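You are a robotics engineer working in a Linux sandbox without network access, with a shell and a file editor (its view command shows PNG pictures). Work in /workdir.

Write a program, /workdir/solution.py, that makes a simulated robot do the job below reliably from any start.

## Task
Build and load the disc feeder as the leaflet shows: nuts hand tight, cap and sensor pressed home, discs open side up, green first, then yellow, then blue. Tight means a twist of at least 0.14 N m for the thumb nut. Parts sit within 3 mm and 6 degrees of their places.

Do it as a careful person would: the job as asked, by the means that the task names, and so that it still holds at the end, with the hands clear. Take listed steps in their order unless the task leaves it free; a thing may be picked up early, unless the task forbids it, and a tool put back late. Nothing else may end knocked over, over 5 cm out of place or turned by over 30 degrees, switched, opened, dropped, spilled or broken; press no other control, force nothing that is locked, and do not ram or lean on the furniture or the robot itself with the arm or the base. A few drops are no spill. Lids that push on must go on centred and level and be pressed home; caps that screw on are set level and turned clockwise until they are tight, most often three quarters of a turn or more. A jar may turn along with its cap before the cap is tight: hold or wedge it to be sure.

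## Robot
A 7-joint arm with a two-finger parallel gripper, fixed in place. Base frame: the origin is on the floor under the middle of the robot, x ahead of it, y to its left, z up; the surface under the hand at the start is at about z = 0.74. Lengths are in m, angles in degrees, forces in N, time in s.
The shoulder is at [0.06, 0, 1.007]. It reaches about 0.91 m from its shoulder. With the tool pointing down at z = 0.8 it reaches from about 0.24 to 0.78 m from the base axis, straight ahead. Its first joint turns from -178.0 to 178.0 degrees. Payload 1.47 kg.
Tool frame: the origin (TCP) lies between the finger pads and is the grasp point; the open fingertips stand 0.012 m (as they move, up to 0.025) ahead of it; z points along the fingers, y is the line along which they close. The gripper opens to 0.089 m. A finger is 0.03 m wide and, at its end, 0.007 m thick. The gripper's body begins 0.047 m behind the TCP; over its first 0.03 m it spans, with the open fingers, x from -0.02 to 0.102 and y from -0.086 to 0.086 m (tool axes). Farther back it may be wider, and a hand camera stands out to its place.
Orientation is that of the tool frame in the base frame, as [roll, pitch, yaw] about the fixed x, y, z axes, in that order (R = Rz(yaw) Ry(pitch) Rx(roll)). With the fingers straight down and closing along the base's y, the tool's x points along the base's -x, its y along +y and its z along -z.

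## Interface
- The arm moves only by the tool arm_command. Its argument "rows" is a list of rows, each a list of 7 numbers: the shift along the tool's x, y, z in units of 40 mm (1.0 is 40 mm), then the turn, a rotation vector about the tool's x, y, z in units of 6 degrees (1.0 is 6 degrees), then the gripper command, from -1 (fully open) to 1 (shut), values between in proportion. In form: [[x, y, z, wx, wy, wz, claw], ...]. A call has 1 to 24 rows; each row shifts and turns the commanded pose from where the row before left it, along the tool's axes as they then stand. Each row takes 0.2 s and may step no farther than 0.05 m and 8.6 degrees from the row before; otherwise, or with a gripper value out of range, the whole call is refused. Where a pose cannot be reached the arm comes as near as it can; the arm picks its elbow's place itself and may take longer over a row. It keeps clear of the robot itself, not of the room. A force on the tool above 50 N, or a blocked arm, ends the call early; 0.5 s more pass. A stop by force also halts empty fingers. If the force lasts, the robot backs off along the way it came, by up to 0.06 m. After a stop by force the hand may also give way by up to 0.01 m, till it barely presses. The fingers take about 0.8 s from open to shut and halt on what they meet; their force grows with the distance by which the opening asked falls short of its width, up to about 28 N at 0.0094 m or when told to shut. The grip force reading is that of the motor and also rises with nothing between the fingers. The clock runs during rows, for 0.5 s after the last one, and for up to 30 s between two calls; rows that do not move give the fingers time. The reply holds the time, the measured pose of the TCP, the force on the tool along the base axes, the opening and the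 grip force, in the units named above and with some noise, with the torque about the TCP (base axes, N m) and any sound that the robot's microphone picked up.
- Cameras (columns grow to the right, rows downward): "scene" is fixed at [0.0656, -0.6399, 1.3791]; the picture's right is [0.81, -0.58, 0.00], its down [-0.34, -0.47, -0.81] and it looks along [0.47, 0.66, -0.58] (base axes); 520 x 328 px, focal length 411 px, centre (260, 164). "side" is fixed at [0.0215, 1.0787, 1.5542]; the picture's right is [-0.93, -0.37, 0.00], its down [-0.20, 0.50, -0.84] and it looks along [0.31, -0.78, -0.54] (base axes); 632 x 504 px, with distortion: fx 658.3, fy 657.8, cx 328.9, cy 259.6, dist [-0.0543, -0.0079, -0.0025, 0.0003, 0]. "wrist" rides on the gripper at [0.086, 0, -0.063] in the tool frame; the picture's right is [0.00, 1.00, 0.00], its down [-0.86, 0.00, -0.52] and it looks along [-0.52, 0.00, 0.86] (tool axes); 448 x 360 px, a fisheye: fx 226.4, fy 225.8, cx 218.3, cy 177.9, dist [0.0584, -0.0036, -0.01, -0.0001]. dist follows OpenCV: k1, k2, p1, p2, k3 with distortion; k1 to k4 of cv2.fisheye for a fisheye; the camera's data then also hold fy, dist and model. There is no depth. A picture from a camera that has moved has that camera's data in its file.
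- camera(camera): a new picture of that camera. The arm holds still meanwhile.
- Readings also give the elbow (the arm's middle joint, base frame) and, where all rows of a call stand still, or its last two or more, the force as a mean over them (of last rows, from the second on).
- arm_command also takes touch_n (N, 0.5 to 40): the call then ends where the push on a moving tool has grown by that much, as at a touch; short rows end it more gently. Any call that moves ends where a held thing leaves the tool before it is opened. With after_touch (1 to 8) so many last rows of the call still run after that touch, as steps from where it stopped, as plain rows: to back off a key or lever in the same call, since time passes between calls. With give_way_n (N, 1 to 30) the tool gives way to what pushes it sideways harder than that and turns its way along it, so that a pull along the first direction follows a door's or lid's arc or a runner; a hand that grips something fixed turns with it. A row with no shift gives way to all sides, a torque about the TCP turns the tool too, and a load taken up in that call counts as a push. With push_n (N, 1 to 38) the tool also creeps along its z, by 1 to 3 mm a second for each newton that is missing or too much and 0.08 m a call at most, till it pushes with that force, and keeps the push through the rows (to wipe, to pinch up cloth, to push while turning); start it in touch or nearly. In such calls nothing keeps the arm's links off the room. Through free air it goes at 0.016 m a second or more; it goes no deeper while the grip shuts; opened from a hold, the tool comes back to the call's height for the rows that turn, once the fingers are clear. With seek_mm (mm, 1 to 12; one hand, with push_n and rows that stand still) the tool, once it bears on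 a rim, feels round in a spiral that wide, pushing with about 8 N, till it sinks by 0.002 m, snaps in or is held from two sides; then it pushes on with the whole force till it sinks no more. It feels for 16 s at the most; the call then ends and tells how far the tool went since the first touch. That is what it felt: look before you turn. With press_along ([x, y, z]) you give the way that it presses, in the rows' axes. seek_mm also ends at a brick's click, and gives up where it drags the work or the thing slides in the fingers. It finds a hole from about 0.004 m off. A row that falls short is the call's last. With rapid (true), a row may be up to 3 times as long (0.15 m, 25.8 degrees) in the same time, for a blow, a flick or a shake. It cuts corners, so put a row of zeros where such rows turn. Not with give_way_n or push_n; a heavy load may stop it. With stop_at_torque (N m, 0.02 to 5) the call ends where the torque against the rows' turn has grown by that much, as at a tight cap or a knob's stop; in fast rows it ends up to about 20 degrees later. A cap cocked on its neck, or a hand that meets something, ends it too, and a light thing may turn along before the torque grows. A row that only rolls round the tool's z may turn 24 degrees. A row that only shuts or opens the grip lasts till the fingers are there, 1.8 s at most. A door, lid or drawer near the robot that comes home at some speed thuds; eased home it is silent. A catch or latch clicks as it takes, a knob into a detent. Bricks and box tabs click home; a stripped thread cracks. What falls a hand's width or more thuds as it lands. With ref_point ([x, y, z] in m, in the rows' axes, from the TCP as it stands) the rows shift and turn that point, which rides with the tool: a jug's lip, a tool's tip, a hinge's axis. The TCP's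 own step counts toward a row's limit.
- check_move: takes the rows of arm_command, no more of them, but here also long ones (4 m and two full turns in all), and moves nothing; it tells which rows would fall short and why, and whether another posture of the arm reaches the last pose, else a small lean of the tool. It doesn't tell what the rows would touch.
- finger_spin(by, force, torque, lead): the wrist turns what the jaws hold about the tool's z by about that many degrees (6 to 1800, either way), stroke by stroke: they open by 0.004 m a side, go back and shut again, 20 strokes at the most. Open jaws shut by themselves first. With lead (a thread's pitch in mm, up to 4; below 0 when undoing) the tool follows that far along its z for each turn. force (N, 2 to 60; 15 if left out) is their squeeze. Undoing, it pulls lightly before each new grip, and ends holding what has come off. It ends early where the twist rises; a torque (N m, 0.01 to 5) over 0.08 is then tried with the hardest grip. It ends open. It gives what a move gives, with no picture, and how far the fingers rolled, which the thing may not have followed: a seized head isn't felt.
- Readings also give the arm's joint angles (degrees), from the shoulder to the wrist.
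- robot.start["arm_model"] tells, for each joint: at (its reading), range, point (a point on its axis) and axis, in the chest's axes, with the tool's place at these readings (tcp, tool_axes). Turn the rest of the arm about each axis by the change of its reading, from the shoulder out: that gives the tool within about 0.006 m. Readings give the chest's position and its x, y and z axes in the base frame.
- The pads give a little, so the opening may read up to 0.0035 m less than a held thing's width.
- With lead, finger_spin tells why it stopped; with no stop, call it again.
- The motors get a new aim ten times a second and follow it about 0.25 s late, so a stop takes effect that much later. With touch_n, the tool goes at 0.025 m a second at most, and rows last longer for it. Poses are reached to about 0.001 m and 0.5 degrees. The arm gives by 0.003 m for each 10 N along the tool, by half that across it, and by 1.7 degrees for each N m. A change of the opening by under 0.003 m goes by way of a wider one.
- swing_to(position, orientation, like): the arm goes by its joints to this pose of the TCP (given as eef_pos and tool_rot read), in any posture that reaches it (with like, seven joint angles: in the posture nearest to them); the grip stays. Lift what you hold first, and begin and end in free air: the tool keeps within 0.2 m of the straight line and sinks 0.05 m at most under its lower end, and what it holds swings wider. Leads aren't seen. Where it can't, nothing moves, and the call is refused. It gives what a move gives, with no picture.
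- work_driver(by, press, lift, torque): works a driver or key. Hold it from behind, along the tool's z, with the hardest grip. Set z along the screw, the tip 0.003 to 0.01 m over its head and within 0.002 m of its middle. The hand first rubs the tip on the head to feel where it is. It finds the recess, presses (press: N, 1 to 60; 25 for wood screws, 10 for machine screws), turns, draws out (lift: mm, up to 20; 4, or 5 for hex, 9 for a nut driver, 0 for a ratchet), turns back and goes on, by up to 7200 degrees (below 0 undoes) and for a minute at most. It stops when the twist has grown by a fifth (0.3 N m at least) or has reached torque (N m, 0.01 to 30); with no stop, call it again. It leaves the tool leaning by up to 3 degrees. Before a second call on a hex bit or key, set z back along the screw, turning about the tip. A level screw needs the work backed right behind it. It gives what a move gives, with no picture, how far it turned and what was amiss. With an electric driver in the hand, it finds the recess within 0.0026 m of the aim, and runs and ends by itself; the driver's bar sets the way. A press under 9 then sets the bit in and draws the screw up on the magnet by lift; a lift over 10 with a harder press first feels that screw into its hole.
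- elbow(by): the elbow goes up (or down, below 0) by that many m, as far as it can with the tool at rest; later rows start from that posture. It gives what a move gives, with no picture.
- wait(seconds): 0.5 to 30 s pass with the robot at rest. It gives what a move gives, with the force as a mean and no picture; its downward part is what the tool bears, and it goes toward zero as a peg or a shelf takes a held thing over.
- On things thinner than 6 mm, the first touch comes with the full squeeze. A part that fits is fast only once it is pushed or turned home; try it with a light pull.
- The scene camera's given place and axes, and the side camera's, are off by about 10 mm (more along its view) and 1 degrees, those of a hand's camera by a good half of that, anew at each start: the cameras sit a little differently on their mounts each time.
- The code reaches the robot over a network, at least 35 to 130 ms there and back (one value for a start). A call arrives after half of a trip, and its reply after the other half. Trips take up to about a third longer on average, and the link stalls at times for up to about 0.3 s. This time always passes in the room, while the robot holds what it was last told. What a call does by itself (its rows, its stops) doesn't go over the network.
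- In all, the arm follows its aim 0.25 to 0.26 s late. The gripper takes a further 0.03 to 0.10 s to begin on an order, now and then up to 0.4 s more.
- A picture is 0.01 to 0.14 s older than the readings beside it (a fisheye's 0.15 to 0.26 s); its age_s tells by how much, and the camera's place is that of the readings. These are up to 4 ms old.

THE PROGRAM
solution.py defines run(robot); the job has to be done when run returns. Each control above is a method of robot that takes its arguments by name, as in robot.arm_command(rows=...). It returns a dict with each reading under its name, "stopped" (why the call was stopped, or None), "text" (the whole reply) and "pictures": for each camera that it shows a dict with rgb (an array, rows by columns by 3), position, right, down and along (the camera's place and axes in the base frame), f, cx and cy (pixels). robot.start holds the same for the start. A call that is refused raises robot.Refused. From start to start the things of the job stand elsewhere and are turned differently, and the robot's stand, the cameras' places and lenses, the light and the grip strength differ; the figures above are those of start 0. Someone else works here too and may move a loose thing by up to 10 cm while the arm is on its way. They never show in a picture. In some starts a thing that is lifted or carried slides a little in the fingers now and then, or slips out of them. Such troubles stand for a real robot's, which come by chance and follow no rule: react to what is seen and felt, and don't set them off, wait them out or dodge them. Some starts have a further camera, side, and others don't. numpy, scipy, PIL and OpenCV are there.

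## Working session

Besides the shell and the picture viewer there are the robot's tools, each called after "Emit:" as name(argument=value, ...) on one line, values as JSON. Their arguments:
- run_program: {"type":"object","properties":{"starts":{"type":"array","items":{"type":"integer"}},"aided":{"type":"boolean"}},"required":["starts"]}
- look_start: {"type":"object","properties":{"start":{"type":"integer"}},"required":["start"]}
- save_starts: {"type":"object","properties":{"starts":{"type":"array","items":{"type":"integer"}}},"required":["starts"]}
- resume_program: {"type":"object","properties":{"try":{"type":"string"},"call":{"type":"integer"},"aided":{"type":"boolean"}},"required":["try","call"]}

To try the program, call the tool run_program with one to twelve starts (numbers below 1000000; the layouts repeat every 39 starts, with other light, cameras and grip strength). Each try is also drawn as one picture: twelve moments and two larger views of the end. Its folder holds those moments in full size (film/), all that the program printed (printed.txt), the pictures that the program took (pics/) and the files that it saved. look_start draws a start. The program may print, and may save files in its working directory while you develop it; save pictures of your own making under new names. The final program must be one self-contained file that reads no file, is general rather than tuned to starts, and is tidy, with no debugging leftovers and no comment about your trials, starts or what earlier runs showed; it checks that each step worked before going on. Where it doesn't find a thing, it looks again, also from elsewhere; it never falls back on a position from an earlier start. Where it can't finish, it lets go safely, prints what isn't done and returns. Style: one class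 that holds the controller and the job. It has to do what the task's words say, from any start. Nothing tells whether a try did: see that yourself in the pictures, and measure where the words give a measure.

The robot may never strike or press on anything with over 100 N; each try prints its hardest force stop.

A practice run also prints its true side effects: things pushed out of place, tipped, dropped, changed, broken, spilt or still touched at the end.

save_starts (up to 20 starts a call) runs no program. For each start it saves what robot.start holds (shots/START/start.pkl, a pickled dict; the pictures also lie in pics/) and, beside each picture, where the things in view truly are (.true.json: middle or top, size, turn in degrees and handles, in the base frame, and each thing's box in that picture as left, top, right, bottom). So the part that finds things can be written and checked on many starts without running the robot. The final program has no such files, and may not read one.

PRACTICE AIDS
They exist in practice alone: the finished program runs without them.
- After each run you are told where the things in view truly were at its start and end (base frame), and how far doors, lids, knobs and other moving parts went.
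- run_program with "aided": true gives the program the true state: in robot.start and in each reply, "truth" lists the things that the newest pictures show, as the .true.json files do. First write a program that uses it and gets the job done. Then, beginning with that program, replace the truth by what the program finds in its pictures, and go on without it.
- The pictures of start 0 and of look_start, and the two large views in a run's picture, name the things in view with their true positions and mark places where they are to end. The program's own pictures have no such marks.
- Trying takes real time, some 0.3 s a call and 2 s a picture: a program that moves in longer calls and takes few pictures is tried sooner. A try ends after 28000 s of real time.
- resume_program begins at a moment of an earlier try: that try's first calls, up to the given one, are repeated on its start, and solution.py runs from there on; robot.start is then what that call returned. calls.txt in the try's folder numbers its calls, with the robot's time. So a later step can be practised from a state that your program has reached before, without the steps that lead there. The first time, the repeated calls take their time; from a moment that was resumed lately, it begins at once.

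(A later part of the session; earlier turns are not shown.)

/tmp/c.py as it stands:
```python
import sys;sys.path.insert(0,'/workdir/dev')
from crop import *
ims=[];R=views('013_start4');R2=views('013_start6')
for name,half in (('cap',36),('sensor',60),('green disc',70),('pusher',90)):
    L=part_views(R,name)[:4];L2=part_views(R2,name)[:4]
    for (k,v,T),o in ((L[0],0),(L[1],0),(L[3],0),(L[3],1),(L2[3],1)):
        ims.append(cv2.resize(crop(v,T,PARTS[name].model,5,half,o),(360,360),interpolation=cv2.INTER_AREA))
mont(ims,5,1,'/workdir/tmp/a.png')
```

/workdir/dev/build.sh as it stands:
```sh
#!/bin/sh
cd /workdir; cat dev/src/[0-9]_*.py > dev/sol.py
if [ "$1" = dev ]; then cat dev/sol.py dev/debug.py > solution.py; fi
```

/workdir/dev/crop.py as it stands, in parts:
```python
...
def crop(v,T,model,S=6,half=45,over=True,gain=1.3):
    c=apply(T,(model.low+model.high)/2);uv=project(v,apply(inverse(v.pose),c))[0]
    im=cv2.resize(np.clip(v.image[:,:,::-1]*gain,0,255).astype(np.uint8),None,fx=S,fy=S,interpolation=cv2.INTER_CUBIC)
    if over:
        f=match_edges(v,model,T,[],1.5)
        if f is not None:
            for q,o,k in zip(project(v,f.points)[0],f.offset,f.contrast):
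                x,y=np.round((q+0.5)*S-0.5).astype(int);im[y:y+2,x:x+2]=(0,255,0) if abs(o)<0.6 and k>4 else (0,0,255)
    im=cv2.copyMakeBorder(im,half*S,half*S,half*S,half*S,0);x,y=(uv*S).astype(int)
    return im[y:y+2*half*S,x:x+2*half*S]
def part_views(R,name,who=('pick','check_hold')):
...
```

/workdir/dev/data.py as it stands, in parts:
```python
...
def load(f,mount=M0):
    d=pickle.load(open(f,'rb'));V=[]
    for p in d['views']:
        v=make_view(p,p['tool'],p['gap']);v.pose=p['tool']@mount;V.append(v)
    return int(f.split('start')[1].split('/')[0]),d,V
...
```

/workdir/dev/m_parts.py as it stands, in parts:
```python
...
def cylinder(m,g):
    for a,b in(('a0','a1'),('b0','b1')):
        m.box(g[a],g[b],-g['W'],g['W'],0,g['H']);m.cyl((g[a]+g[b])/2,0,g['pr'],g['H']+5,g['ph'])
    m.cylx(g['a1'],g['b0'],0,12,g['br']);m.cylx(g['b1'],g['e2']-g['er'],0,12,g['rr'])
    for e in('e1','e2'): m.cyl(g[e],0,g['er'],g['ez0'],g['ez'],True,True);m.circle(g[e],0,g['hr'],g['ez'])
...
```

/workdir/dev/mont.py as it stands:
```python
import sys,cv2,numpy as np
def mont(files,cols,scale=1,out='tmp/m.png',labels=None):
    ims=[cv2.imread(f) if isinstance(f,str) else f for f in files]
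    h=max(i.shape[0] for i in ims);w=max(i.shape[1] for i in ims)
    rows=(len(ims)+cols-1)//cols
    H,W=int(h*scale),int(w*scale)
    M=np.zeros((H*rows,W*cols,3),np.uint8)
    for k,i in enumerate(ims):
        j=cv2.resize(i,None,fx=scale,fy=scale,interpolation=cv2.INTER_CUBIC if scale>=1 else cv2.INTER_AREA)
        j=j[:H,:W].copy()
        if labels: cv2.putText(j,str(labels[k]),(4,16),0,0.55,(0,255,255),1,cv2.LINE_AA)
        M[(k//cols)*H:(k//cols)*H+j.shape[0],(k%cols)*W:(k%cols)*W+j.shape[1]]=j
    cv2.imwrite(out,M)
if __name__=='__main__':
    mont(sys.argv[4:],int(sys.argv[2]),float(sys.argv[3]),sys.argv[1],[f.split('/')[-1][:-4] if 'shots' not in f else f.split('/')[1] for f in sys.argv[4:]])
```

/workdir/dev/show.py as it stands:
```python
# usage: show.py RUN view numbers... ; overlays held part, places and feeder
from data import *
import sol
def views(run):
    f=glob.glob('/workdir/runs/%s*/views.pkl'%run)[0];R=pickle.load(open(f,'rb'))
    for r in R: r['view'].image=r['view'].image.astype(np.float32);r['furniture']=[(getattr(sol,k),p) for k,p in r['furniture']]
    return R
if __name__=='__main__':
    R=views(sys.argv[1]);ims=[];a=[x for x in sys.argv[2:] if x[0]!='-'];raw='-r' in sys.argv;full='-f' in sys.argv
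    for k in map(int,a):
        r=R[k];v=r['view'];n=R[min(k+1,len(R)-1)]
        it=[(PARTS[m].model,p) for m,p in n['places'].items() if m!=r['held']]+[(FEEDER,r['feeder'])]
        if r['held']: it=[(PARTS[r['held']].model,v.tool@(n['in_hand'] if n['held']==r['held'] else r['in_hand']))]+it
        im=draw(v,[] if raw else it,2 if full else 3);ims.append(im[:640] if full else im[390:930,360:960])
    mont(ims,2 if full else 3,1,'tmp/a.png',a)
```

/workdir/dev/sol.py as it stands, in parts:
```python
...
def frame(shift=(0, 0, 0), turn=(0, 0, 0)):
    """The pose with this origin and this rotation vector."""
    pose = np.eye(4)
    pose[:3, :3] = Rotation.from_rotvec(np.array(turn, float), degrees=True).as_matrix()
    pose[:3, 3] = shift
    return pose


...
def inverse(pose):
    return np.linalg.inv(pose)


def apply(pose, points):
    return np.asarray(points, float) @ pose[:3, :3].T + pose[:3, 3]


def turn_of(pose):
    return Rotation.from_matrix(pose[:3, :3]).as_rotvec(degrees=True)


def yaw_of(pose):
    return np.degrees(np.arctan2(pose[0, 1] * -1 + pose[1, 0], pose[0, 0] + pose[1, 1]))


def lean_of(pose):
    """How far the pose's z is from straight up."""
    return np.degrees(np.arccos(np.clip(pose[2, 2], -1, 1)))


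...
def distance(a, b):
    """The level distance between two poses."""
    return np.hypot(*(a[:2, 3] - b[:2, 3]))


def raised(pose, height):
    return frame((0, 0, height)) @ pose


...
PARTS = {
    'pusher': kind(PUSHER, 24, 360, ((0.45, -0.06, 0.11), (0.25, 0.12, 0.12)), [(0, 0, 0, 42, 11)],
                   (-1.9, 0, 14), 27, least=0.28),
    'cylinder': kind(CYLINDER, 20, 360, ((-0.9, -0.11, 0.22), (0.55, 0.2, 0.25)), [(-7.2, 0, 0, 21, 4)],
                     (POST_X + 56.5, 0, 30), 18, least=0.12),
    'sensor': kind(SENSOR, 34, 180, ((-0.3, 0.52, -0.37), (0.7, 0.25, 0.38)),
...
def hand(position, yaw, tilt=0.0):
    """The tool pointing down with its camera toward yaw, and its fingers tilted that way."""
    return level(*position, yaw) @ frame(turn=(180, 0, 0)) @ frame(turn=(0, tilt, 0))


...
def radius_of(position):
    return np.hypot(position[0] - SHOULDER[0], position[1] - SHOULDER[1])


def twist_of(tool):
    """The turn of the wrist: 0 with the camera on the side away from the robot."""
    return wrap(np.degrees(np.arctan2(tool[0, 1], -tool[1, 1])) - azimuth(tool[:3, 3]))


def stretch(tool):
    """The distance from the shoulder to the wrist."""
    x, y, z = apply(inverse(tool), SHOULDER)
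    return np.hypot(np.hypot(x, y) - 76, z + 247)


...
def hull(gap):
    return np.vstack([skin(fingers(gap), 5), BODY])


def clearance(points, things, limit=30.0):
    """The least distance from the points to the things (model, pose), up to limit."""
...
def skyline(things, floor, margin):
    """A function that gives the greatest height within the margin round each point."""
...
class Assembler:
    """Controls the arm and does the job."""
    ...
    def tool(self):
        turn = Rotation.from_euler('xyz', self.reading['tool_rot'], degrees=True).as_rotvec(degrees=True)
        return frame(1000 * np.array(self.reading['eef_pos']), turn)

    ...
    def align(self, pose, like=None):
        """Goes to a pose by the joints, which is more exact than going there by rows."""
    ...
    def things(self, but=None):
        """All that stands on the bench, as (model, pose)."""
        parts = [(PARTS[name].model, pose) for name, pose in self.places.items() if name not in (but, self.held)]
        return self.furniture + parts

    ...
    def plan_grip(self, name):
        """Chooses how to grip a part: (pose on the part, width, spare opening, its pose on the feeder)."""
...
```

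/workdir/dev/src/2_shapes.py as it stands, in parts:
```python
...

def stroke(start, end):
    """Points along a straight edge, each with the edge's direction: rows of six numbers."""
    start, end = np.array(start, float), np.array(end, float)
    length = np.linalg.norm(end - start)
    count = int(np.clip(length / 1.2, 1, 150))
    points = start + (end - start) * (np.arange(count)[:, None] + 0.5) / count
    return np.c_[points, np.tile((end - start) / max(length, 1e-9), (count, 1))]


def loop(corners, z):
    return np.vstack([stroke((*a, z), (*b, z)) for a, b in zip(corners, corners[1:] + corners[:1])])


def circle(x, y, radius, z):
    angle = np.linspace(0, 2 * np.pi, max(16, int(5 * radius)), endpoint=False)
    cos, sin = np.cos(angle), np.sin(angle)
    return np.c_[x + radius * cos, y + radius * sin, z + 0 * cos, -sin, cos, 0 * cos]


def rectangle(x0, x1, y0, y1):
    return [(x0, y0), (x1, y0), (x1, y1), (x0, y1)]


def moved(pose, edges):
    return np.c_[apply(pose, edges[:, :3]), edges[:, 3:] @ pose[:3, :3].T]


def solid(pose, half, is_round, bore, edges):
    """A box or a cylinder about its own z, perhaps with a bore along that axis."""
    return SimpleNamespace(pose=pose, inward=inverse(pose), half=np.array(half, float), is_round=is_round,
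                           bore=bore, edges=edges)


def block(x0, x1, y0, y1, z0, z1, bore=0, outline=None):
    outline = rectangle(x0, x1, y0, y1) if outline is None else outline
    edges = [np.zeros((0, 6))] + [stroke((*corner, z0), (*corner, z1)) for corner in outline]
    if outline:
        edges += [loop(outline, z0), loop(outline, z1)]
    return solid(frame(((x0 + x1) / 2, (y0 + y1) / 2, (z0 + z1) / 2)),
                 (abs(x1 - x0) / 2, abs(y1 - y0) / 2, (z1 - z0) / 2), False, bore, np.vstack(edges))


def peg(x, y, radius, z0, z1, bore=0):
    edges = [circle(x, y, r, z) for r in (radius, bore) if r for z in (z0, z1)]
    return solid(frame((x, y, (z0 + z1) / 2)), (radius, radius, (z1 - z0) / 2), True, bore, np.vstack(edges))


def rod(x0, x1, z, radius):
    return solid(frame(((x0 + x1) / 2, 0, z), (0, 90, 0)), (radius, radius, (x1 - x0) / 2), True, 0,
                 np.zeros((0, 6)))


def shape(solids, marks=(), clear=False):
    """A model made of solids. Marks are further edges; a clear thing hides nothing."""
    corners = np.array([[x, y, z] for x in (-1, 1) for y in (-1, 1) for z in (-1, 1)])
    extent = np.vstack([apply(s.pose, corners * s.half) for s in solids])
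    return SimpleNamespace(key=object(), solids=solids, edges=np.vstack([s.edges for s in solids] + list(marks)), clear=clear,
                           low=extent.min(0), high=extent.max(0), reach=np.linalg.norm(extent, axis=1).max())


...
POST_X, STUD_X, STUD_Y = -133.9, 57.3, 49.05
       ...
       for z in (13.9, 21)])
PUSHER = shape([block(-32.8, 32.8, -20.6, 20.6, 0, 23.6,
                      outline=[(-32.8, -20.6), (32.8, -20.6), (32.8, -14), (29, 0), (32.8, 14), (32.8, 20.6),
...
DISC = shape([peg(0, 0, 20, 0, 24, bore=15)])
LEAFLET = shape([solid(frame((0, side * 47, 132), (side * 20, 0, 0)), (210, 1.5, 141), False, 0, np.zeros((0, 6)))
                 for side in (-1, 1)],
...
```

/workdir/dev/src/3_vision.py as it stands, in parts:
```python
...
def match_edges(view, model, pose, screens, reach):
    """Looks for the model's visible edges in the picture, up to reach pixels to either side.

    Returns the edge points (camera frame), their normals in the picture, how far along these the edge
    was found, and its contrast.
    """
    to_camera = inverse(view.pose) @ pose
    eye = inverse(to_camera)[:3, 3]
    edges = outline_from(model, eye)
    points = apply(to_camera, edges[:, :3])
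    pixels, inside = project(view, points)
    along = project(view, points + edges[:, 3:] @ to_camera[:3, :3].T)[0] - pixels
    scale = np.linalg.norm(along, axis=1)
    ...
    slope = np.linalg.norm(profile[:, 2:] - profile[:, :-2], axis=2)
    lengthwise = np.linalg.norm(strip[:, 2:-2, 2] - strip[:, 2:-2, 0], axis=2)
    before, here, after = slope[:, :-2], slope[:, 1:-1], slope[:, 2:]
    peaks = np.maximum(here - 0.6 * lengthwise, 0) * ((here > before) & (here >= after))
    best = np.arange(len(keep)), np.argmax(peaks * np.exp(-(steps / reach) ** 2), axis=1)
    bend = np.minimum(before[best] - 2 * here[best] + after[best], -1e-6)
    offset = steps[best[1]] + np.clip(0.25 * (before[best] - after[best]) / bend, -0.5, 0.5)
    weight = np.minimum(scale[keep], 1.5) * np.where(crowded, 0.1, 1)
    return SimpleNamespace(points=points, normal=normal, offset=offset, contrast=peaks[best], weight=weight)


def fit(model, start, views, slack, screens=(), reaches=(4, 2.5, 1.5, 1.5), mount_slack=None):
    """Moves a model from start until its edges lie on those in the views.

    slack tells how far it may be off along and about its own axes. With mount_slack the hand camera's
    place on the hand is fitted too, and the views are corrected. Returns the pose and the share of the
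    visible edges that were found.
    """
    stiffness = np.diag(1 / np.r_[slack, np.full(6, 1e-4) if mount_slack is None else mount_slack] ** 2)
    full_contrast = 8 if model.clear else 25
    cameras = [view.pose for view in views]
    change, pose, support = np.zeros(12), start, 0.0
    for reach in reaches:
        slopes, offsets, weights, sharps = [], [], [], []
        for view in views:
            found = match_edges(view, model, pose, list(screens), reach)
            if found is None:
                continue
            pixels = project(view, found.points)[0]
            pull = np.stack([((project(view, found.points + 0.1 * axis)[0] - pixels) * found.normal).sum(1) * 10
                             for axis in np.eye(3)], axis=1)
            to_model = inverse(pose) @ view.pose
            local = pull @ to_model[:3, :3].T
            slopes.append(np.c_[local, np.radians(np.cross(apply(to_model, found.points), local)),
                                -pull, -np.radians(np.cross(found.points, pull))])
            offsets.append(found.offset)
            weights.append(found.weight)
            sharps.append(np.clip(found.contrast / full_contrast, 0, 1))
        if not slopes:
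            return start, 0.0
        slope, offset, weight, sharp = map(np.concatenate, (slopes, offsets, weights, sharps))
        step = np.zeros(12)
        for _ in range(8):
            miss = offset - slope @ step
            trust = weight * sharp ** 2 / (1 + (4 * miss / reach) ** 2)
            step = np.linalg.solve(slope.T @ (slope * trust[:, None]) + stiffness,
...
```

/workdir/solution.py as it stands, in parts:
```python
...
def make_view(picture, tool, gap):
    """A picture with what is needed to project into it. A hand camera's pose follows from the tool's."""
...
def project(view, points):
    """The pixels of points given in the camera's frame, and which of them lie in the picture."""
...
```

View /workdir/tmp/a.png

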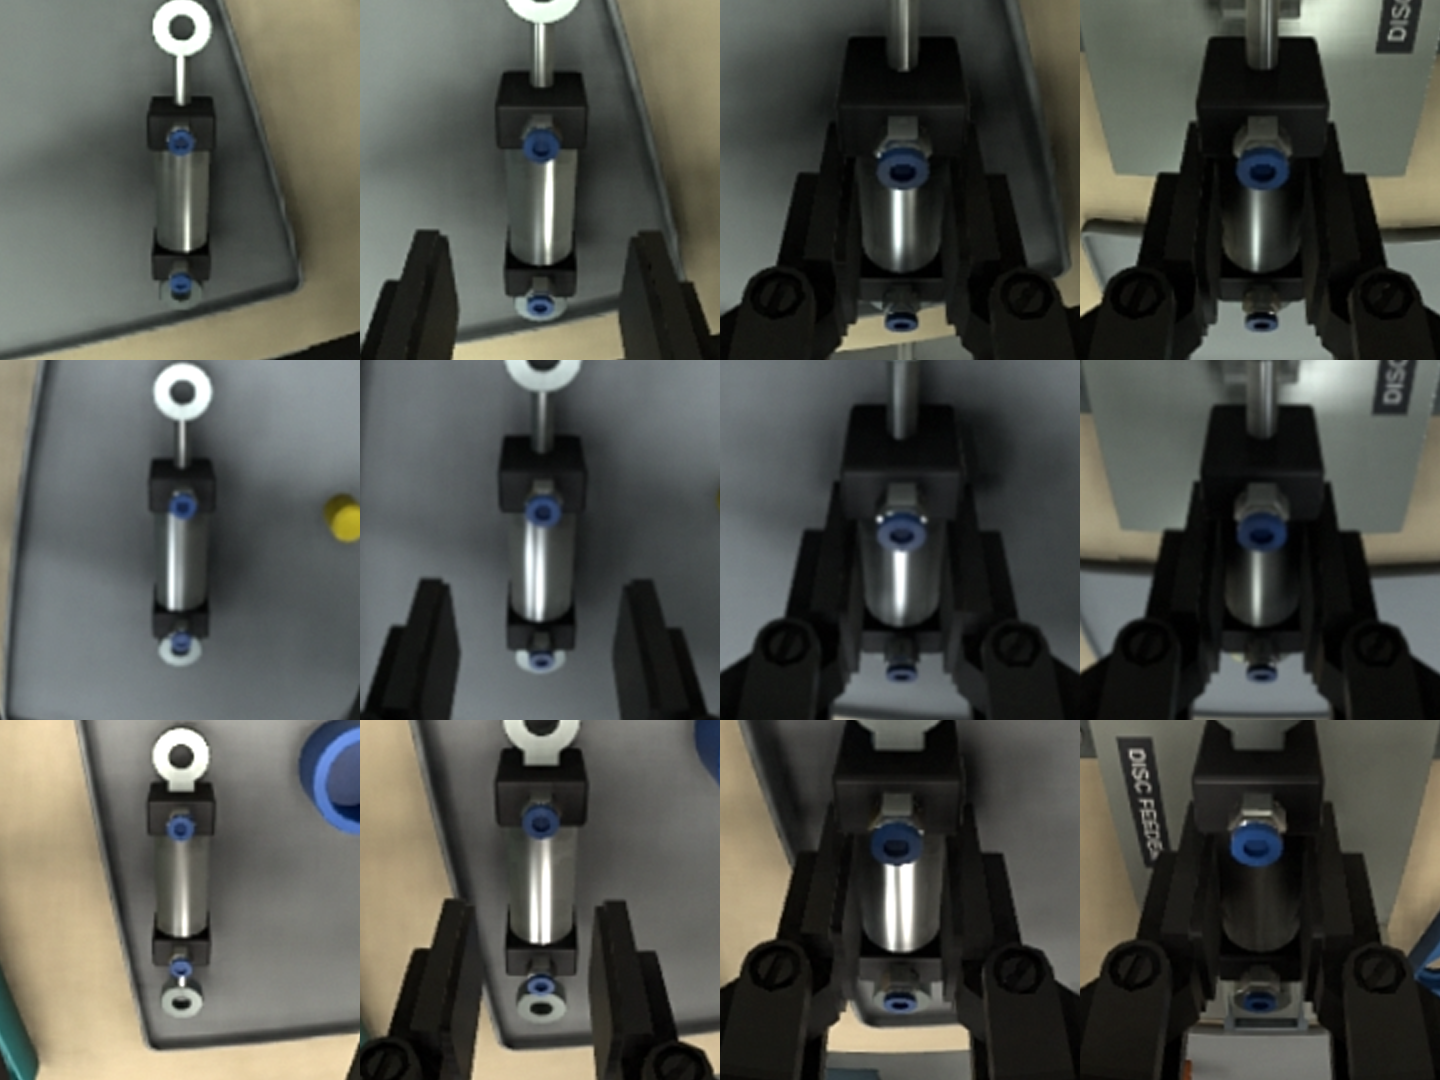

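```bash
cd /workdir/dev && sed -i 's/L\[3\]/L[-1]/g;s/L2\[3\]/L2[-1]/' /tmp/c.py && python3 /tmp/c.py && python3 -c "
import cv2;a=cv2.imread('/workdir/tmp/a.png');cv2.imwrite('/workdir/tmp/a.png',cv2.resize(a,None,fx=.8,fy=.8,interpolation=cv2.INTER_AREA))" && echo ok
```

```text
ok
```

View /workdir/tmp/a.png

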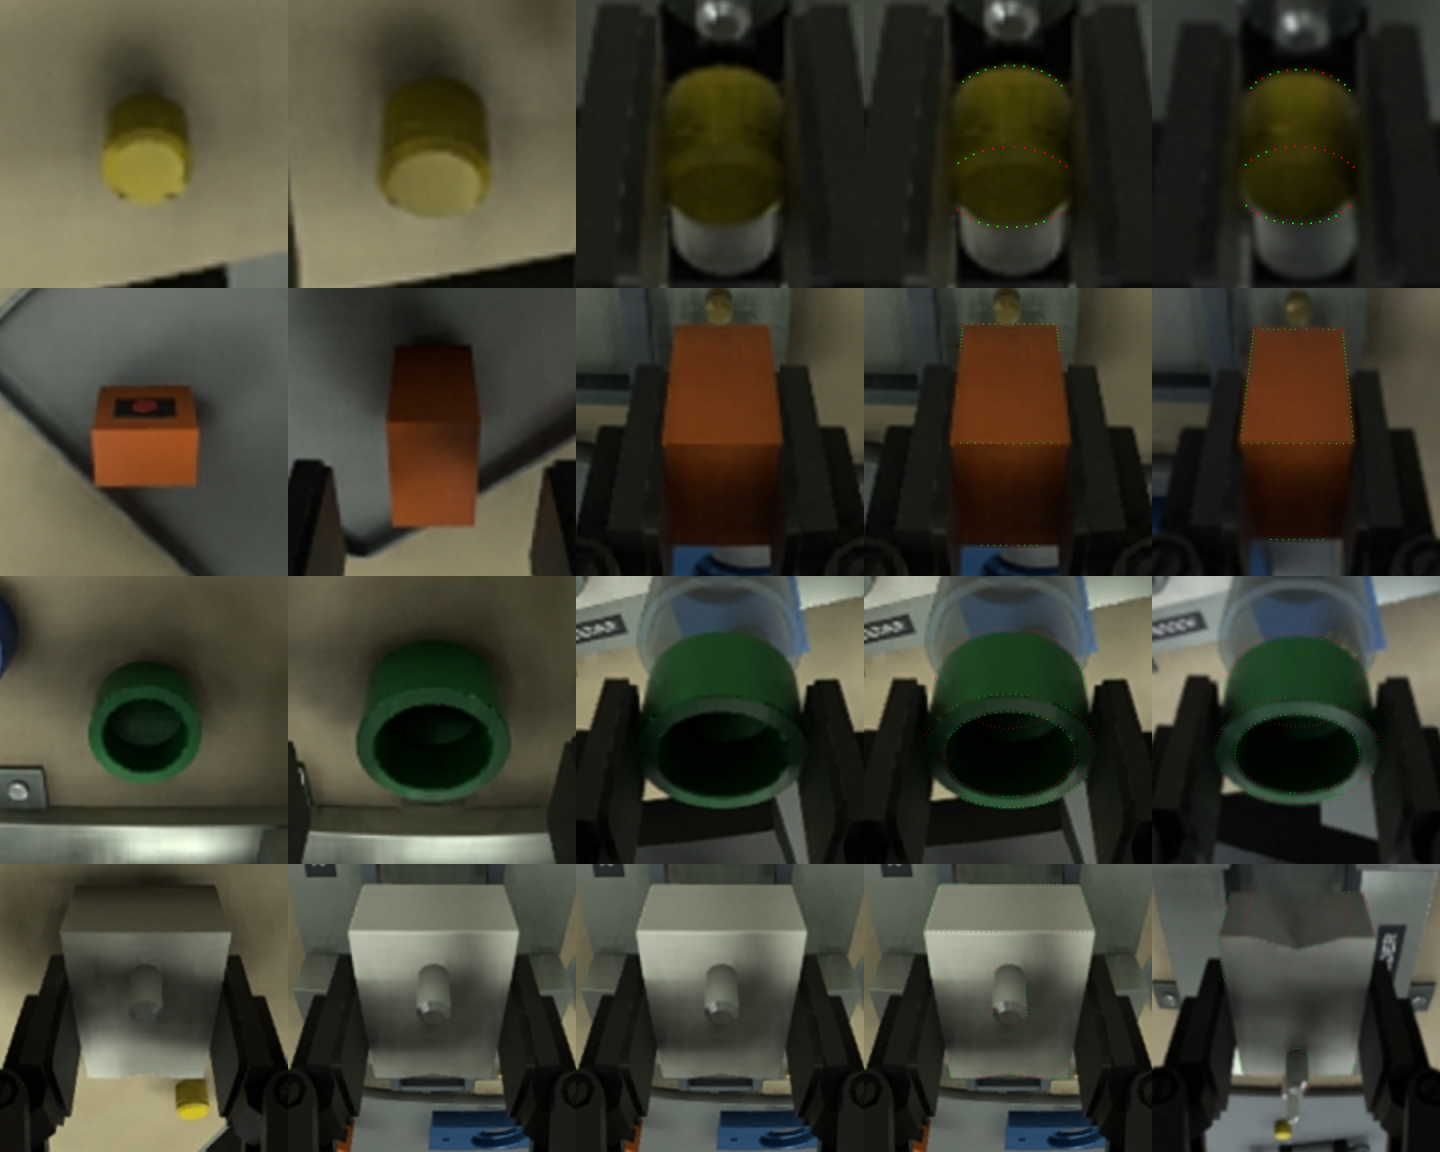

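```bash
cd /workdir/dev && python3 - <<'E'
import re
p='src/2_shapes.py';s=open(p).read()
s=s.replace('''def peg(x, y, radius, z0, z1, bore=0):
    edges = [circle(x, y, r, z) for r in (radius, bore) if r for z in (z0, z1)]
    return solid(frame((x, y, (z0 + z1) / 2)), (radius, radius, (z1 - z0) / 2), True, bore, np.vstack(edges))
''','''def peg(x, y, radius, z0, z1, bore=0, rims=None):
    """An upright cylinder. Its rims, as (radius, z), are its edges."""
    rims = [(r, z) for r in (radius, bore) if r for z in (z0, z1)] if rims is None else rims
    return solid(frame((x, y, (z0 + z1) / 2)), (radius, radius, (z1 - z0) / 2), True, bore,
                 np.vstack([NO_EDGES] + [circle(x, y, r, z) for r, z in rims]))
''')
s=s.replace("def stroke(start","NO_EDGES = np.zeros((0, 6))\n\n\ndef stroke(start",1).replace("edges = [np.zeros((0, 6))]","edges = [NO_EDGES]").replace("""True, 0,
                 np.zeros((0, 6)))""","True, 0, NO_EDGES)").replace("False, 0, np.zeros((0, 6)))","False, 0, NO_EDGES)")
open(p,'w').write(s)
p='src/3_vision.py';s=open(p).read()
s=s.replace("""    return SimpleNamespace(points=points, normal=normal, offset=offset, contrast=peaks[best], weight=weight)""","""    contrast = peaks[best] / (6 + 0.1 * np.linalg.norm(profile[:, 2:-2][best], axis=1))
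    return SimpleNamespace(points=points, normal=normal, offset=offset, weight=weight,
                           sharpness=np.minimum(contrast * (3 if model.clear else 1), 1))""")
s=s.replace("    full_contrast = 8 if model.clear else 25\n","").replace("np.clip(found.contrast / full_contrast, 0, 1)","found.sharpness").replace("was found, and its contrast.","was found, and its sharpness.")
open(p,'w').write(s)
for p in ('data.py','crop.py'):
    s=open(p).read().replace('f.contrast','f.sharpness').replace('c>4','c>.2').replace('k>4','k>.2');open(p,'w').write(s)
E
./build.sh; cat > refine.py <<'E'
from crop import *
def cyl(p): return shape([block(p['a0'],p['a1'],-p['w'],p['w'],p['z0'],p['z1']),block(p['b0'],p['b1'],-p['w'],p['w'],p['z0'],p['z1']),
  block(-48,p['a0'],-p['nw'],p['nw'],p['e0'],p['e1'],outline=[]),rod(p['a1'],p['b0'],12,p['br']),rod(p['b1'],47,12,p['rr'])]
  +[peg(x,0,p['er'],p['e0'],p['e1'],bore=p['eb']) for x in (-56.5,56.5)]
  +[peg(x,0,p['pr'],p['z1'],p['p1'],rims=[(p['pr'],p['p0']),(p['pr'],p['p1']),(p['pb'],p['p1'])]) for x in (p['pa'],p['pc'])])
def cap(p): return shape([peg(0,0,p['r'],0,p['z'],rims=[(p['r0'],0),(p['r'],p['z']),(4.2,0)]),peg(0,0,p['r1'],p['z'],p['h'],rims=[(p['r1'],p['h'])])])
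def dsc(p): return shape([peg(0,0,p['r'],p['z0'],p['h'],bore=p['b'],rims=[(p['r'],p['z0']),(p['r'],p['h']),(p['b'],p['hb']),(p['b'],p['f'])]),peg(0,0,15.5,0.5,p['f'],rims=[])])
def psh(p): return shape([block(-p['x'],p['x'],-p['y'],p['y'],0,p['h'],outline=[(-p['x'],-p['y']),(p['x'],-p['y']),(p['x'],-p['ny']),(p['nx'],0),(p['x'],p['ny']),(p['x'],p['y']),(-p['x'],p['y'])]),
   peg(p['px'],0,p['pr'],p['h'],p['p1'],rims=[(p['pr'],p['h']),(p['pr'],p['p1'])])])
def nt(p): return shape([peg(0,0,p['r'],0,p['h'],bore=p['b'])])
def tb(p): return shape([peg(0,0,p['r'],0,p['h'],bore=p['b'])],clear=True)
def sen(p): return shape([block(-p['x'],p['x'],-p['y'],p['y'],0,p['h'])],[moved(frame(turn=(90,0,0)),loop(rectangle(-p['wx'],p['wx'],p['w0'],p['w1']),p['y']+p['wt']))])
def brg(p): return shape([block(-p['x'],p['x'],-p['y'],p['y'],0,p['l'],bore=p['r0'],outline=[]),block(-p['x'],p['x'],-p['y'],p['y'],p['l'],p['h'],bore=p['r2'],outline=[])],
   [block(-p['x'],p['x'],-p['y'],p['y'],0,p['h']).edges,circle(0,0,p['r2'],p['h']),circle(0,0,p['r0'],0),circle(0,0,p['r0'],p['l'])]+[circle(0,y,p['hr'],z) for y in (-p['hy'],p['hy']) for z in (0,p['h'])])
J={'cylinder':(cyl,dict(a0=-43.5,a1=-29,b0=14.5,b1=28.3,w=11.8,z0=.3,z1=23.8,nw=5,e0=8,e1=16,br=10.5,rr=2.8,er=10,eb=4.4,pr=4.2,p0=32,p1=35,pb=2,pa=-36.3,pc=21.4),['cylinder']),
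'cap':(cap,dict(r=8,r0=8,z=13,r1=6.8,h=15),['cap']),'disc':(dsc,dict(r=20,z0=.3,h=23.7,hb=24,b=15,f=4),['green disc','yellow disc','blue disc']),
'pusher':(psh,dict(x=32.8,y=20.6,h=23.6,ny=14,nx=29,px=-19,pr=4,p1=37.3),['pusher']),'nut':(nt,dict(r=11,h=12,b=3),['first nut','second nut']),'tube':(tb,dict(r=25,h=80,b=21),['tube']),
'sensor':(sen,dict(x=16,y=10,h=34,wx=10,w0=11,w1=25,wt=.3),['sensor']),'bridge':(brg,dict(x=29,y=63,h=16,l=7,r0=21.4,r2=26.8,hr=3.35,hy=49),['bridge'])}
RUNS=[views(r) for r in ('012_start0','013_start1','013_start4','013_start5','013_start6','013_start8')]
for key in sys.argv[1:]:
    make,P,names=J[key];G=[]
    for R in RUNS:
        for name in names[:2]:
            L=[(k,v,T) for k,v,T in part_views(R,name,('pick',))]
            L=[x for x in L if R[x[0]]['held']==name][:1]
            if not L: continue
            k=L[0][0];T=R[k]['places'][name];V=[R[i]['view'] for i in (k-2,k-1)]
            if distance(T,R[14]['places'][name])<4: V+=sorted([r['view'] for r in R[:14]],key=lambda v:np.linalg.norm(v.pose[:3,3]-T[:3,3]))[:3]
            G.append([T,V,L[0][1]])
    def score(P,keep=False):
        m=make(P);S=[]
        for g in G:
            T,s=fit(m,g[0],g[1],(2,2,.1,.1,.1,2),reaches=(1.5,));S.append((s,fit(m,T,[g[2]],(1,1,1,.5,.5,.5),reaches=(2,1.5))[1]))
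            if keep: g[0]=T
        return np.mean(S,0)
    f=lambda s:s@(2,1)
    old=PARTS[names[0]].model;print(key,len(G),'old',np.mean([(fit(old,g[0],g[1],(2,2,.1,.1,.1,2),reaches=(1.5,))[1],fit(old,g[0],[g[2]],(1,1,1,.5,.5,.5),reaches=(2,1.5))[1]) for g in G],0),'new',score(P,1),flush=True)
    for step in (.8,.4,.4,.2):
        b=f(score(P,1))
        for k in P:
            for d in (step,-step):
                n=0
                while n<4:
                    Q=dict(P);Q[k]+=d;s=f(score(Q))
                    if s<b+.002: break
                    P,b=Q,s;n+=1
                if n: break
    print(key,score(P),{k:round(v,1) for k,v in P.items()},flush=True)
E
export OMP_NUM_THREADS=1; (timeout 560 python3 refine.py cylinder sensor > ../tmp/r1.txt 2>&1 &) ; timeout 560 python3 refine.py cap disc pusher nut tube bridge; cat ../tmp/r1.txt
```

```text
cap 5 old [0.57 0.47] new [0.63 0.56]
cap [0.69 0.67] {'r': 8, 'r0': 8, 'z': 13, 'r1': 6.6, 'h': 14.6}
disc 6 old [0.57 0.55] new [0.62 0.6 ]
disc [0.67 0.64] {'r': 19.8, 'z0': 0.7, 'h': 23.9, 'hb': 24, 'b': 15.2, 'f': 4.8}
pusher 5 old [0.65 0.64] new [0.65 0.64]
pusher [0.71 0.67] {'x': 33.0, 'y': 20.8, 'h': 23.0, 'ny': 12.0, 'nx': 29, 'px': -19, 'pr': 3.8, 'p1': 36.1}
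nut 10 old [0.61 0.64] new [0.61 0.65]
nut [0.7  0.71] {'r': 10.8, 'h': 11.8, 'b': 3.2}
tube 4 old [0.5  0.54] new [0.5  0.54]
tube [0.51 0.57] {'r': 25.2, 'h': 79.4, 'b': 21.4}
bridge 5 old [0.76 0.82] new [0.72 0.77]
bridge [0.72 0.76] {'x': 29.2, 'y': 63, 'h': 16, 'l': 7, 'r0': 21.4, 'r2': 26.8, 'hr': 3.4, 'hy': 49}
cylinder 5 old [0.53 0.42] new [0.56 0.48]
cylinder [0.66 0.56] {'a0': -42.5, 'a1': -29.8, 'b0': 15.3, 'b1': 27.7, 'w': 11.8, 'z0': 0.3, 'z1': 24.6, 'nw': 5, 'e0': 7.4, 'e1': 16.4, 'br': 10.5, 'rr': 3.0, 'er': 9.6, 'eb': 4.4, 'pr': 4.2, 'p0': 33.4, 'p1': 35, 'pb': 2.2, 'pa': -36.3, 'pc': 21.6}
sensor 5 old [0.77 0.81] new [0.76 0.8 ]
sensor [0.78 0.8 ] {'x': 16, 'y': 10, 'h': 34, 'wx': 10, 'w0': 11, 'w1': 25.6, 'wt': -0.1}
```

```bash
cd /workdir/dev && python3 - <<'E'
p='src/2_shapes.py';s=open(p).read()
a=s.index("PUSHER = ");b=s.index("LEAFLET = ")
s=s[:a]+'''PUSHER = shape([block(-33, 33, -20.8, 20.8, 0, 23.5,
                      outline=[(-33, -20.8), (33, -20.8), (33, -12), (29, 0), (33, 12), (33, 20.8), (-33, 20.8)]),
                peg(-19, 0, 3.8, 23.5, 36.5)])
CYLINDER = shape([block(x0, x1, -11.8, 11.8, 0.2, 24.2) for x0, x1 in ((-42.5, -29.8), (15.3, 27.7))]
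                 + [block(-48, -42.5, -5, 5, 7.5, 16.4, outline=[]), rod(-29.8, 15.3, 12, 10.5), rod(27.7, 47, 12, 3)]
                 + [peg(x, 0, 9.6, 7.5, 16.4, bore=4.4) for x in (-56.5, 56.5)]
                 + [peg(x, 0, 4.2, 24.2, 35, rims=[(4.2, 33.4), (4.2, 35), (2.2, 35)]) for x in (-36.3, 21.6)])
BRIDGE = shape([block(-29.1, 29.1, -63, 63, 0, 7, bore=21.4, outline=[]),
                block(-29.1, 29.1, -63, 63, 7, 16, bore=26.8, outline=[])],
               [block(-29.1, 29.1, -63, 63, 0, 16).edges, circle(0, 0, 26.8, 16), circle(0, 0, 21.4, 0)]
               + [circle(0, y, 3.35, z) for y in (-STUD_Y, STUD_Y) for z in (0, 16)])
SENSOR = shape([block(-16, 16, -10, 10, 0, 34)],
               [moved(frame(turn=(90, 0, 0)), loop(rectangle(-10, 10, 11, 25.6), 10)),
                circle(-7.9, 0, 4, 0), circle(7.9, 0, 2.8, 0)])
CAP = shape([peg(0, 0, 8, 0, 13, rims=[(4.2, 0), (8, 0), (8, 13)]), peg(0, 0, 6.6, 13, 14.6, rims=[(6.6, 14.6)])])
NUT = shape([peg(0, 0, 10.8, 0, 11.9, bore=3.2)])
TUBE = shape([peg(0, 0, 25.1, 0, 79.7, bore=21.3)], clear=True)
DISC = shape([peg(0, 0, 19.8, 0.5, 24, bore=15.2, rims=[(19.8, 0.5), (19.8, 24), (15.2, 24), (15.2, 4.8)]),
              peg(0, 0, 15.5, 0.5, 4.8, rims=[])])
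'''+s[b:]
open(p,'w').write(s)
E
./build.sh; cat > /tmp/c.py <<'E'
import sys;sys.path.insert(0,'/workdir/dev')
from show import *
R=views('013_start1');r=R[-1]
F=r['feeder'];print('feeder',F[:3,3],yaw_of(F),'tool',r['view'].tool[:3,3],twist_of(r['view'].tool))
for m,p in r['furniture']: print(m.high,apply(inverse(F),p[:3,3]),yaw_of(inverse(F)@p))
p=r['places']['green disc'];print(p[:3,3],apply(inverse(F),p[:3,3]),radius_of(p[:3,3]))
A=Assembler.__new__(Assembler);A.feeder=F;A.furniture=r['furniture'];A.places=r['places'];A.held=None
hold,w,sp,g=A.plan_grip('green disc');print(twist_of(p@hold),lean_of(hold),stretch(p@hold),stretch(raised(p@hold,74)))
e=raised(p@hold,74);t=skyline(A.things(),F[2,3]+95,16);s=apply(e,hull(88));print((t(s)-s[:,2]).max()+10, clearance(s,A.things()))
E
python3 /tmp/c.py; grep -h -A1 "put<work 11 " ../runs/013*/log.txt | sed "s/'press_along[^}]*}//" | cut -c1-150; python3 - <<'E'
import cv2
a=cv2.imread('/workdir/runs/013_start4/film/05_'+[f for f in __import__('os').listdir('/workdir/runs/013_start4/film') if f.startswith('05_')][0][3:]);print(a.shape)
b=cv2.imread('/workdir/start0/pics/000_side.png');c=cv2.imread('/workdir/start0/pics/000_scene.png');print(b.shape,c.shape)
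E
```

```text
feeder [422.81 115.18 739.9 ] -89.91643342798346 tool [422.4  57.9 905.4] 6.022847064915311
[210.    96.63 265.01] [ 59.88 313.54   0.09] 8.157112029106933
[110. 140.  30.] [-538.64  -53.81   -0.12] 0.0012271555212960876
[100. 140.  12.] [-265.02  -28.22   -0.33] 1.3518184913956386
[100. 140.  12.] [284.04 -26.27  -0.46] 0.27605635429929465
[149.2  64.5  63.8] [0. 0. 0.] 4.56673325083917e-18
[668.62 341.44 740.  ] [-225.9   246.15    0.19] 697.852554751303
15.787448233450306 180.0 621.9482433907989 628.1174115290635
119.15555980282147 1.514935030379604
157 put<work 11 {'push_n': 6,  [422.8 254.9 815.2] F [-0.4  1.1  7.6] gap 15.5 
  # off seat [ 0.69  1.5  -0.47]
--
231 put<work 11 {'push_n': 6,  [423.8  57.8 857.6] F [-1.9 -0.5  5.6] gap 49.3 
  # off seat [ 0.52 -0.1  -0.79]
--
151 put<work 11 {'push_n': 6,  [ -5.1 523.5 820.4] F [ 2.  -3.7  4.7] gap 15.6 
  # off seat [1.56 0.41 5.36]
--
242 put<work 11 {'push_n': 6,  [192. 524. 857.] F [ 0.2 -0.5  4.1] gap 49.8 
  # off seat [-0.02  1.07 -0.21]
--
186 put<work 11 {'push_n': 6,  [224.6 515.  819.1] F [-1.7  3.   1.9] gap 16.2 
  # off seat [-1.86  2.16  1.42]
--
309 put<work 11 {'push_n': 6,  [364.7 375.5 857.4] F [ 0.4 -1.   5.6] gap 49.4 
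  # off seat [0.73 0.51 0.03]
--
152 put<work 11 {'push_n': 6,  [366.8 373.3 816. ] F [ 0.4 -3.3  4. ] gap 16.1 
  # off seat [ 1.13 -0.92 -0.13]
--
224 put<work 11 {'push_n': 6,  [507.5 234.9 858.2] F [-1.6 -1.1  5.9] gap 49.8 
  # off seat [ 0.82  0.31 -0.12]
--
157 put<work 11 {'push_n': 6,  [333.7 479.2 823.1] F [ 0.  -0.1  3.9] gap 15.6 
  # off seat [0.92 1.08 6.2 ]
(400, 640, 3)
(504, 632, 3) (328, 520, 3)
```

View /workdir/runs/013_start5/film.png

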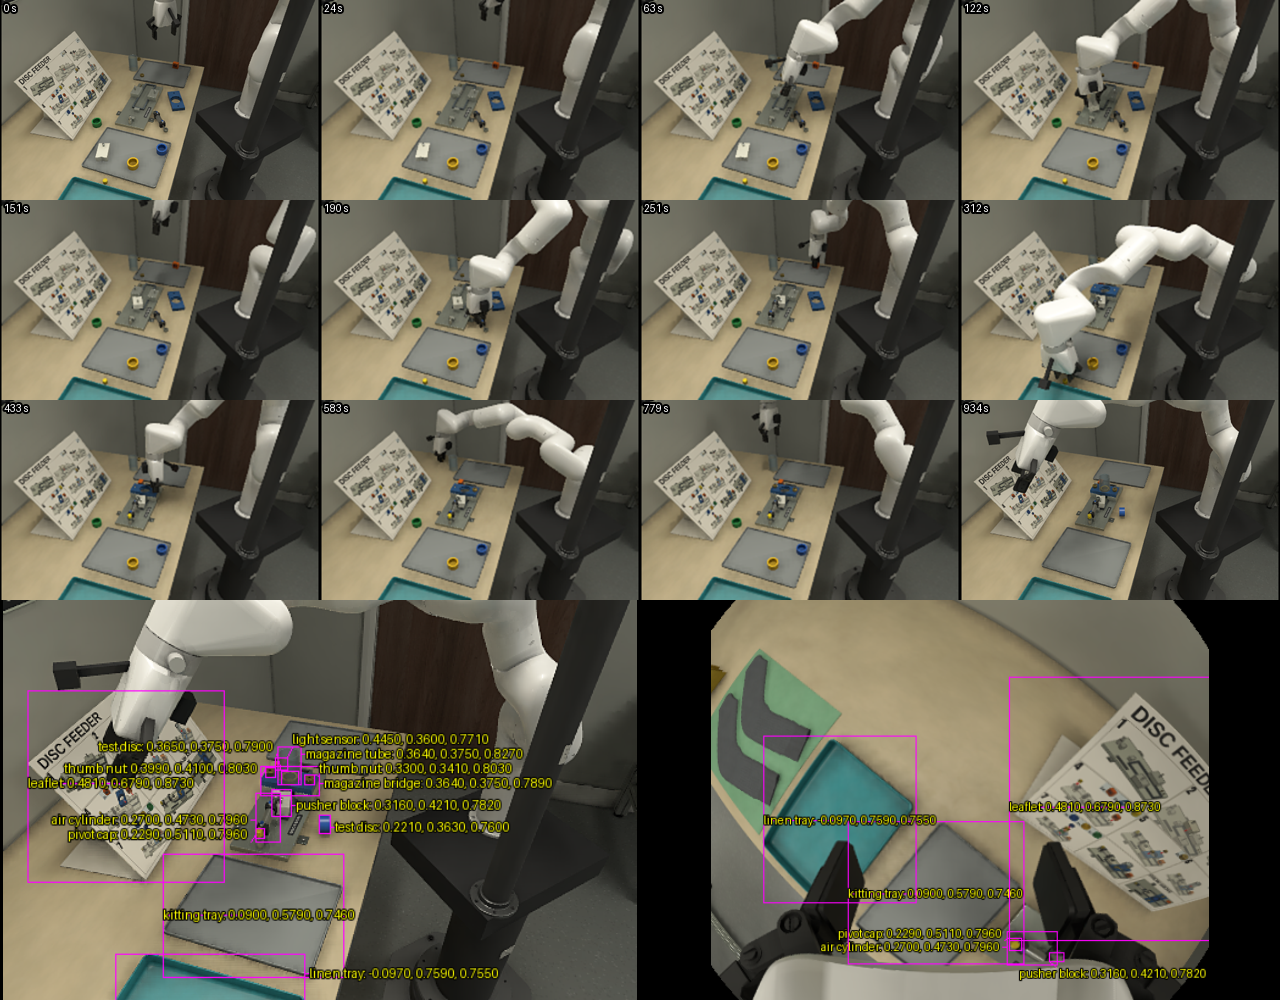

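```bash
cd /workdir && grep -h -A3 "put<work 11 " runs/013*/log.txt | sed "s/'press_along[^}]*}//" | grep -A1 seek | cut -c1-210; cat dev/sol.py > solution.py; cat >> solution.py <<'E'

def run(robot):
    import pickle
    A=Assembler(robot);out=[]
    p=np.array([450,0,930.])
    A.align(hand(p,0),like=[0,0,0,100,0,80,0])
    for tw,tilt in ((0,0),(90,0),(-90,0),(160,0),(45,0),(-45,0)):
        A.align(hand(p,tw,tilt),like=[0,0,0,100,0,80,-tw])
        robot.wait(seconds=0.5)
        out.append((A.tool,{c:robot.camera(camera=c)['pictures'][c] for c in ('scene','side')}))
    A.align(hand(p,0),like=[0,0,0,100,0,80,0])
    rng=np.random.default_rng(0);res=[]
    for i in range(420):
        r=rng.uniform(190,860);tw=rng.uniform(-170,170);tilt=rng.choice([-35,-20,0,20,35,50,65,75]);roll=rng.choice([0,0,0,25,-25])
        T=hand((60+r,0,rng.uniform(760,860)),tw,tilt)@frame(turn=(roll,0,0))
        if stretch(T)>670: continue
        way=[A.aim,raised(hand(T[:3,3],tw),0) if stretch(hand(T[:3,3],tw))<640 else hand((660,0,T[2,3]),tw),T]
        rows=[np.r_[s[:3,3]/40,turn_of(s)/6,-1].tolist() for s in [inverse(a)@b for a,b in zip(way,way[1:])]]
        t=robot.check_move(rows=rows)['text'];res.append((r,tw,tilt,roll,T,t))
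    pickle.dump((out,res),open('hand.pkl','wb'))
E
```

```text
158 put<work 6 {'push_n': 25, 'seek_mm': 3,  [422.9 255.3 814.3] F [ 0.  -1.5  0.5] gap 15.5 STOP stopped in row 6: it sank and bears again, or is held from two sides; the commanded pose is now the measured one
  # off seat [ 0.79  1.9  -1.37] [-179.9, -1.0, -90.2] snap
--
152 put<work 6 {'push_n': 25, 'seek_mm': 3,  [ -5.2 522.9 811.4] F [ 0.6 -0.2 -0.5] gap 15.6 STOP stopped in row 6: it sank and bears again, or is held from two sides; the commanded pose is now the measured one
  # off seat [ 1.46 -0.19 -3.64] [179.7, -0.2, 179.8] snap
--
187 put<work 6 {'push_n': 25, 'seek_mm': 3,  [222.5 517.2 811.9] F [ 1.  -1.7  3.6] gap 16.2 STOP stopped in row 6: it sank and bears again, or is held from two sides; the commanded pose is now the measured one
  # off seat [-3.96  4.36 -5.78] [-180.0, -5.5, -45.7] None
--
153 put<work 6 {'push_n': 25, 'seek_mm': 3,  [366.5 373.1 814.6] F [ 1.5 -0.6 -0.3] gap 16.1 STOP stopped in row 6: it sank and bears again, or is held from two sides; the commanded pose is now the measured one
  # off seat [ 0.83 -1.12 -1.53] [180.0, 0.8, 135.2] snap
--
158 put<work 6 {'push_n': 25, 'seek_mm': 3,  [329.6 480.2 813.7] F [ 0.8 -0.3  0.8] gap 15.6 STOP stopped in row 6: it sank and bears again, or is held from two sides; the commanded pose is now the measured one
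  # off seat [-3.18  2.08 -3.2 ] [-179.4, -1.4, -45.2] snap
```

Emit:
run_program(starts=[0])

```text
start 0: the program ran to its end; ended at 67 s after 359 calls; force stops 0; side effects: none; picture: runs/015_start0/film.png
truly, at the start (base frame, m): pusher block middle [0.323, 0.208, 0.759], turned 25.0 degrees; air cylinder middle [0.463, 0.369, 0.761], turned 82.0 degrees; magazine bridge middle [0.309, 0.017, 0.748], turned -19.0 degrees; magazine tube middle [0.409, -0.274, 0.784], turned 112.0 degrees; test disc middle [0.605, 0.03, 0.752], turned -84.0 degrees; test disc middle [0.357, 0.125, 0.752], turned 89.0 degrees; test disc middle [0.599, 0.109, 0.752], turned -145.0 degrees; light sensor middle [0.435, -0.197, 0.761], turned -83.0 degrees; thumb nut middle [0.708, -0.183, 0.746], turned 17.0 degrees; thumb nut middle [0.271, -0.2, 0.746], turned -77.0 degrees; pivot cap middle [0.31, 0.116, 0.748], turned -128.0 degrees; leaflet middle [0.768, 0.163, 0.873], turned -96.0 degrees; kitting tray middle [0.448, 0.365, 0.746], turned -95.0 degrees; kitting tray middle [0.448, -0.22, 0.746], turned -90.0 degrees
truly, at the end (base frame, m): pusher block middle [0.323, 0.208, 0.759], turned 25.0 degrees; air cylinder middle [0.463, 0.369, 0.761], turned 82.0 degrees; magazine bridge middle [0.309, 0.017, 0.748], turned -19.0 degrees; magazine tube middle [0.409, -0.274, 0.784], turned 112.0 degrees; test disc middle [0.605, 0.03, 0.752], turned -84.0 degrees; test disc middle [0.357, 0.125, 0.752], turned 89.0 degrees; test disc middle [0.599, 0.109, 0.752], turned -145.0 degrees; light sensor middle [0.435, -0.197, 0.761], turned -83.0 degrees; thumb nut middle [0.708, -0.183, 0.746], turned 17.0 degrees; thumb nut middle [0.271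, -0.2, 0.746], turned -77.0 degrees; pivot cap middle [0.31, 0.116, 0.748], turned -128.0 degrees; kitting tray middle [0.448, -0.22, 0.746], turned -90.0 degrees; leaflet middle [0.768, 0.163, 0.873], turned -96.0 degrees; kitting tray middle [0.448, 0.365, 0.746], turned -95.0 degrees
```

```bash
cd /workdir && cp tmp/sol_013.py solution.py && cat > /tmp/c.py <<'E'
import sys;sys.path.insert(0,'/workdir/dev')
from data import *
out,res=pickle.load(open('/workdir/runs/015_start0/hand.pkl','rb'));ims=[]
for T,P in out[:4]:
    for c in ('scene','side'):
        v=make_view(P[c],None,88);S=3 if c=='scene' else 2.6
        im=cv2.resize(np.asarray(P[c]['rgb'])[:,:,::-1],None,fx=S,fy=S,interpolation=cv2.INTER_CUBIC)
        for m,col in ((shape([block(-20,102,-86,86,-77,-47),block(-42,115,-70,70,-150,-77),peg(0,0,60,-290,-150)]),(0,255,0)),):
            for q in project(v,apply(inverse(v.pose)@T,m.edges[::3,:3]))[0]: cv2.circle(im,tuple(((q+.5)*S).astype(int)),1,col,-1)
        x,y=(project(v,apply(inverse(v.pose)@T,(0,0,-110)))[0]*S).astype(int)
        im=cv2.copyMakeBorder(im,300,300,300,300,0);ims.append(im[y+40:y+560,x+70:x+530])
mont(ims[0::2]+ims[1::2],4,.85,'/workdir/tmp/a.png')
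print(len(res));print([t[:330] for *_,t in res if 'short' in t][:3])
E
python3 /tmp/c.py
```

```text
333
['would fall short: row 2 (row 2: joint 4 at its end (1 is at the shoulder); short by 0.0 m and 33.0 degrees; no clear posture reaches the last pose from here; it does with the tool turned by [-1.0, 15.0, 2.0] degrees about the base axes)', 'would fall short: row 2 (row 2: joint 2, 4 at its end (1 is at the shoulder); short by 0.002 m and 27.0 degrees; no clear posture reaches the last pose from here; it does with the tool turned by [-7.0, 10.0, -9.0] degrees about the base axes)', 'would fall short: row 2 (row 2: the arm is stretched; short by 0.001 m and 5.0 degrees; no clear posture reaches the last pose from here; it does with the tool turned by [2.0, -11.0, -10.0] degrees about the base axes)']
```

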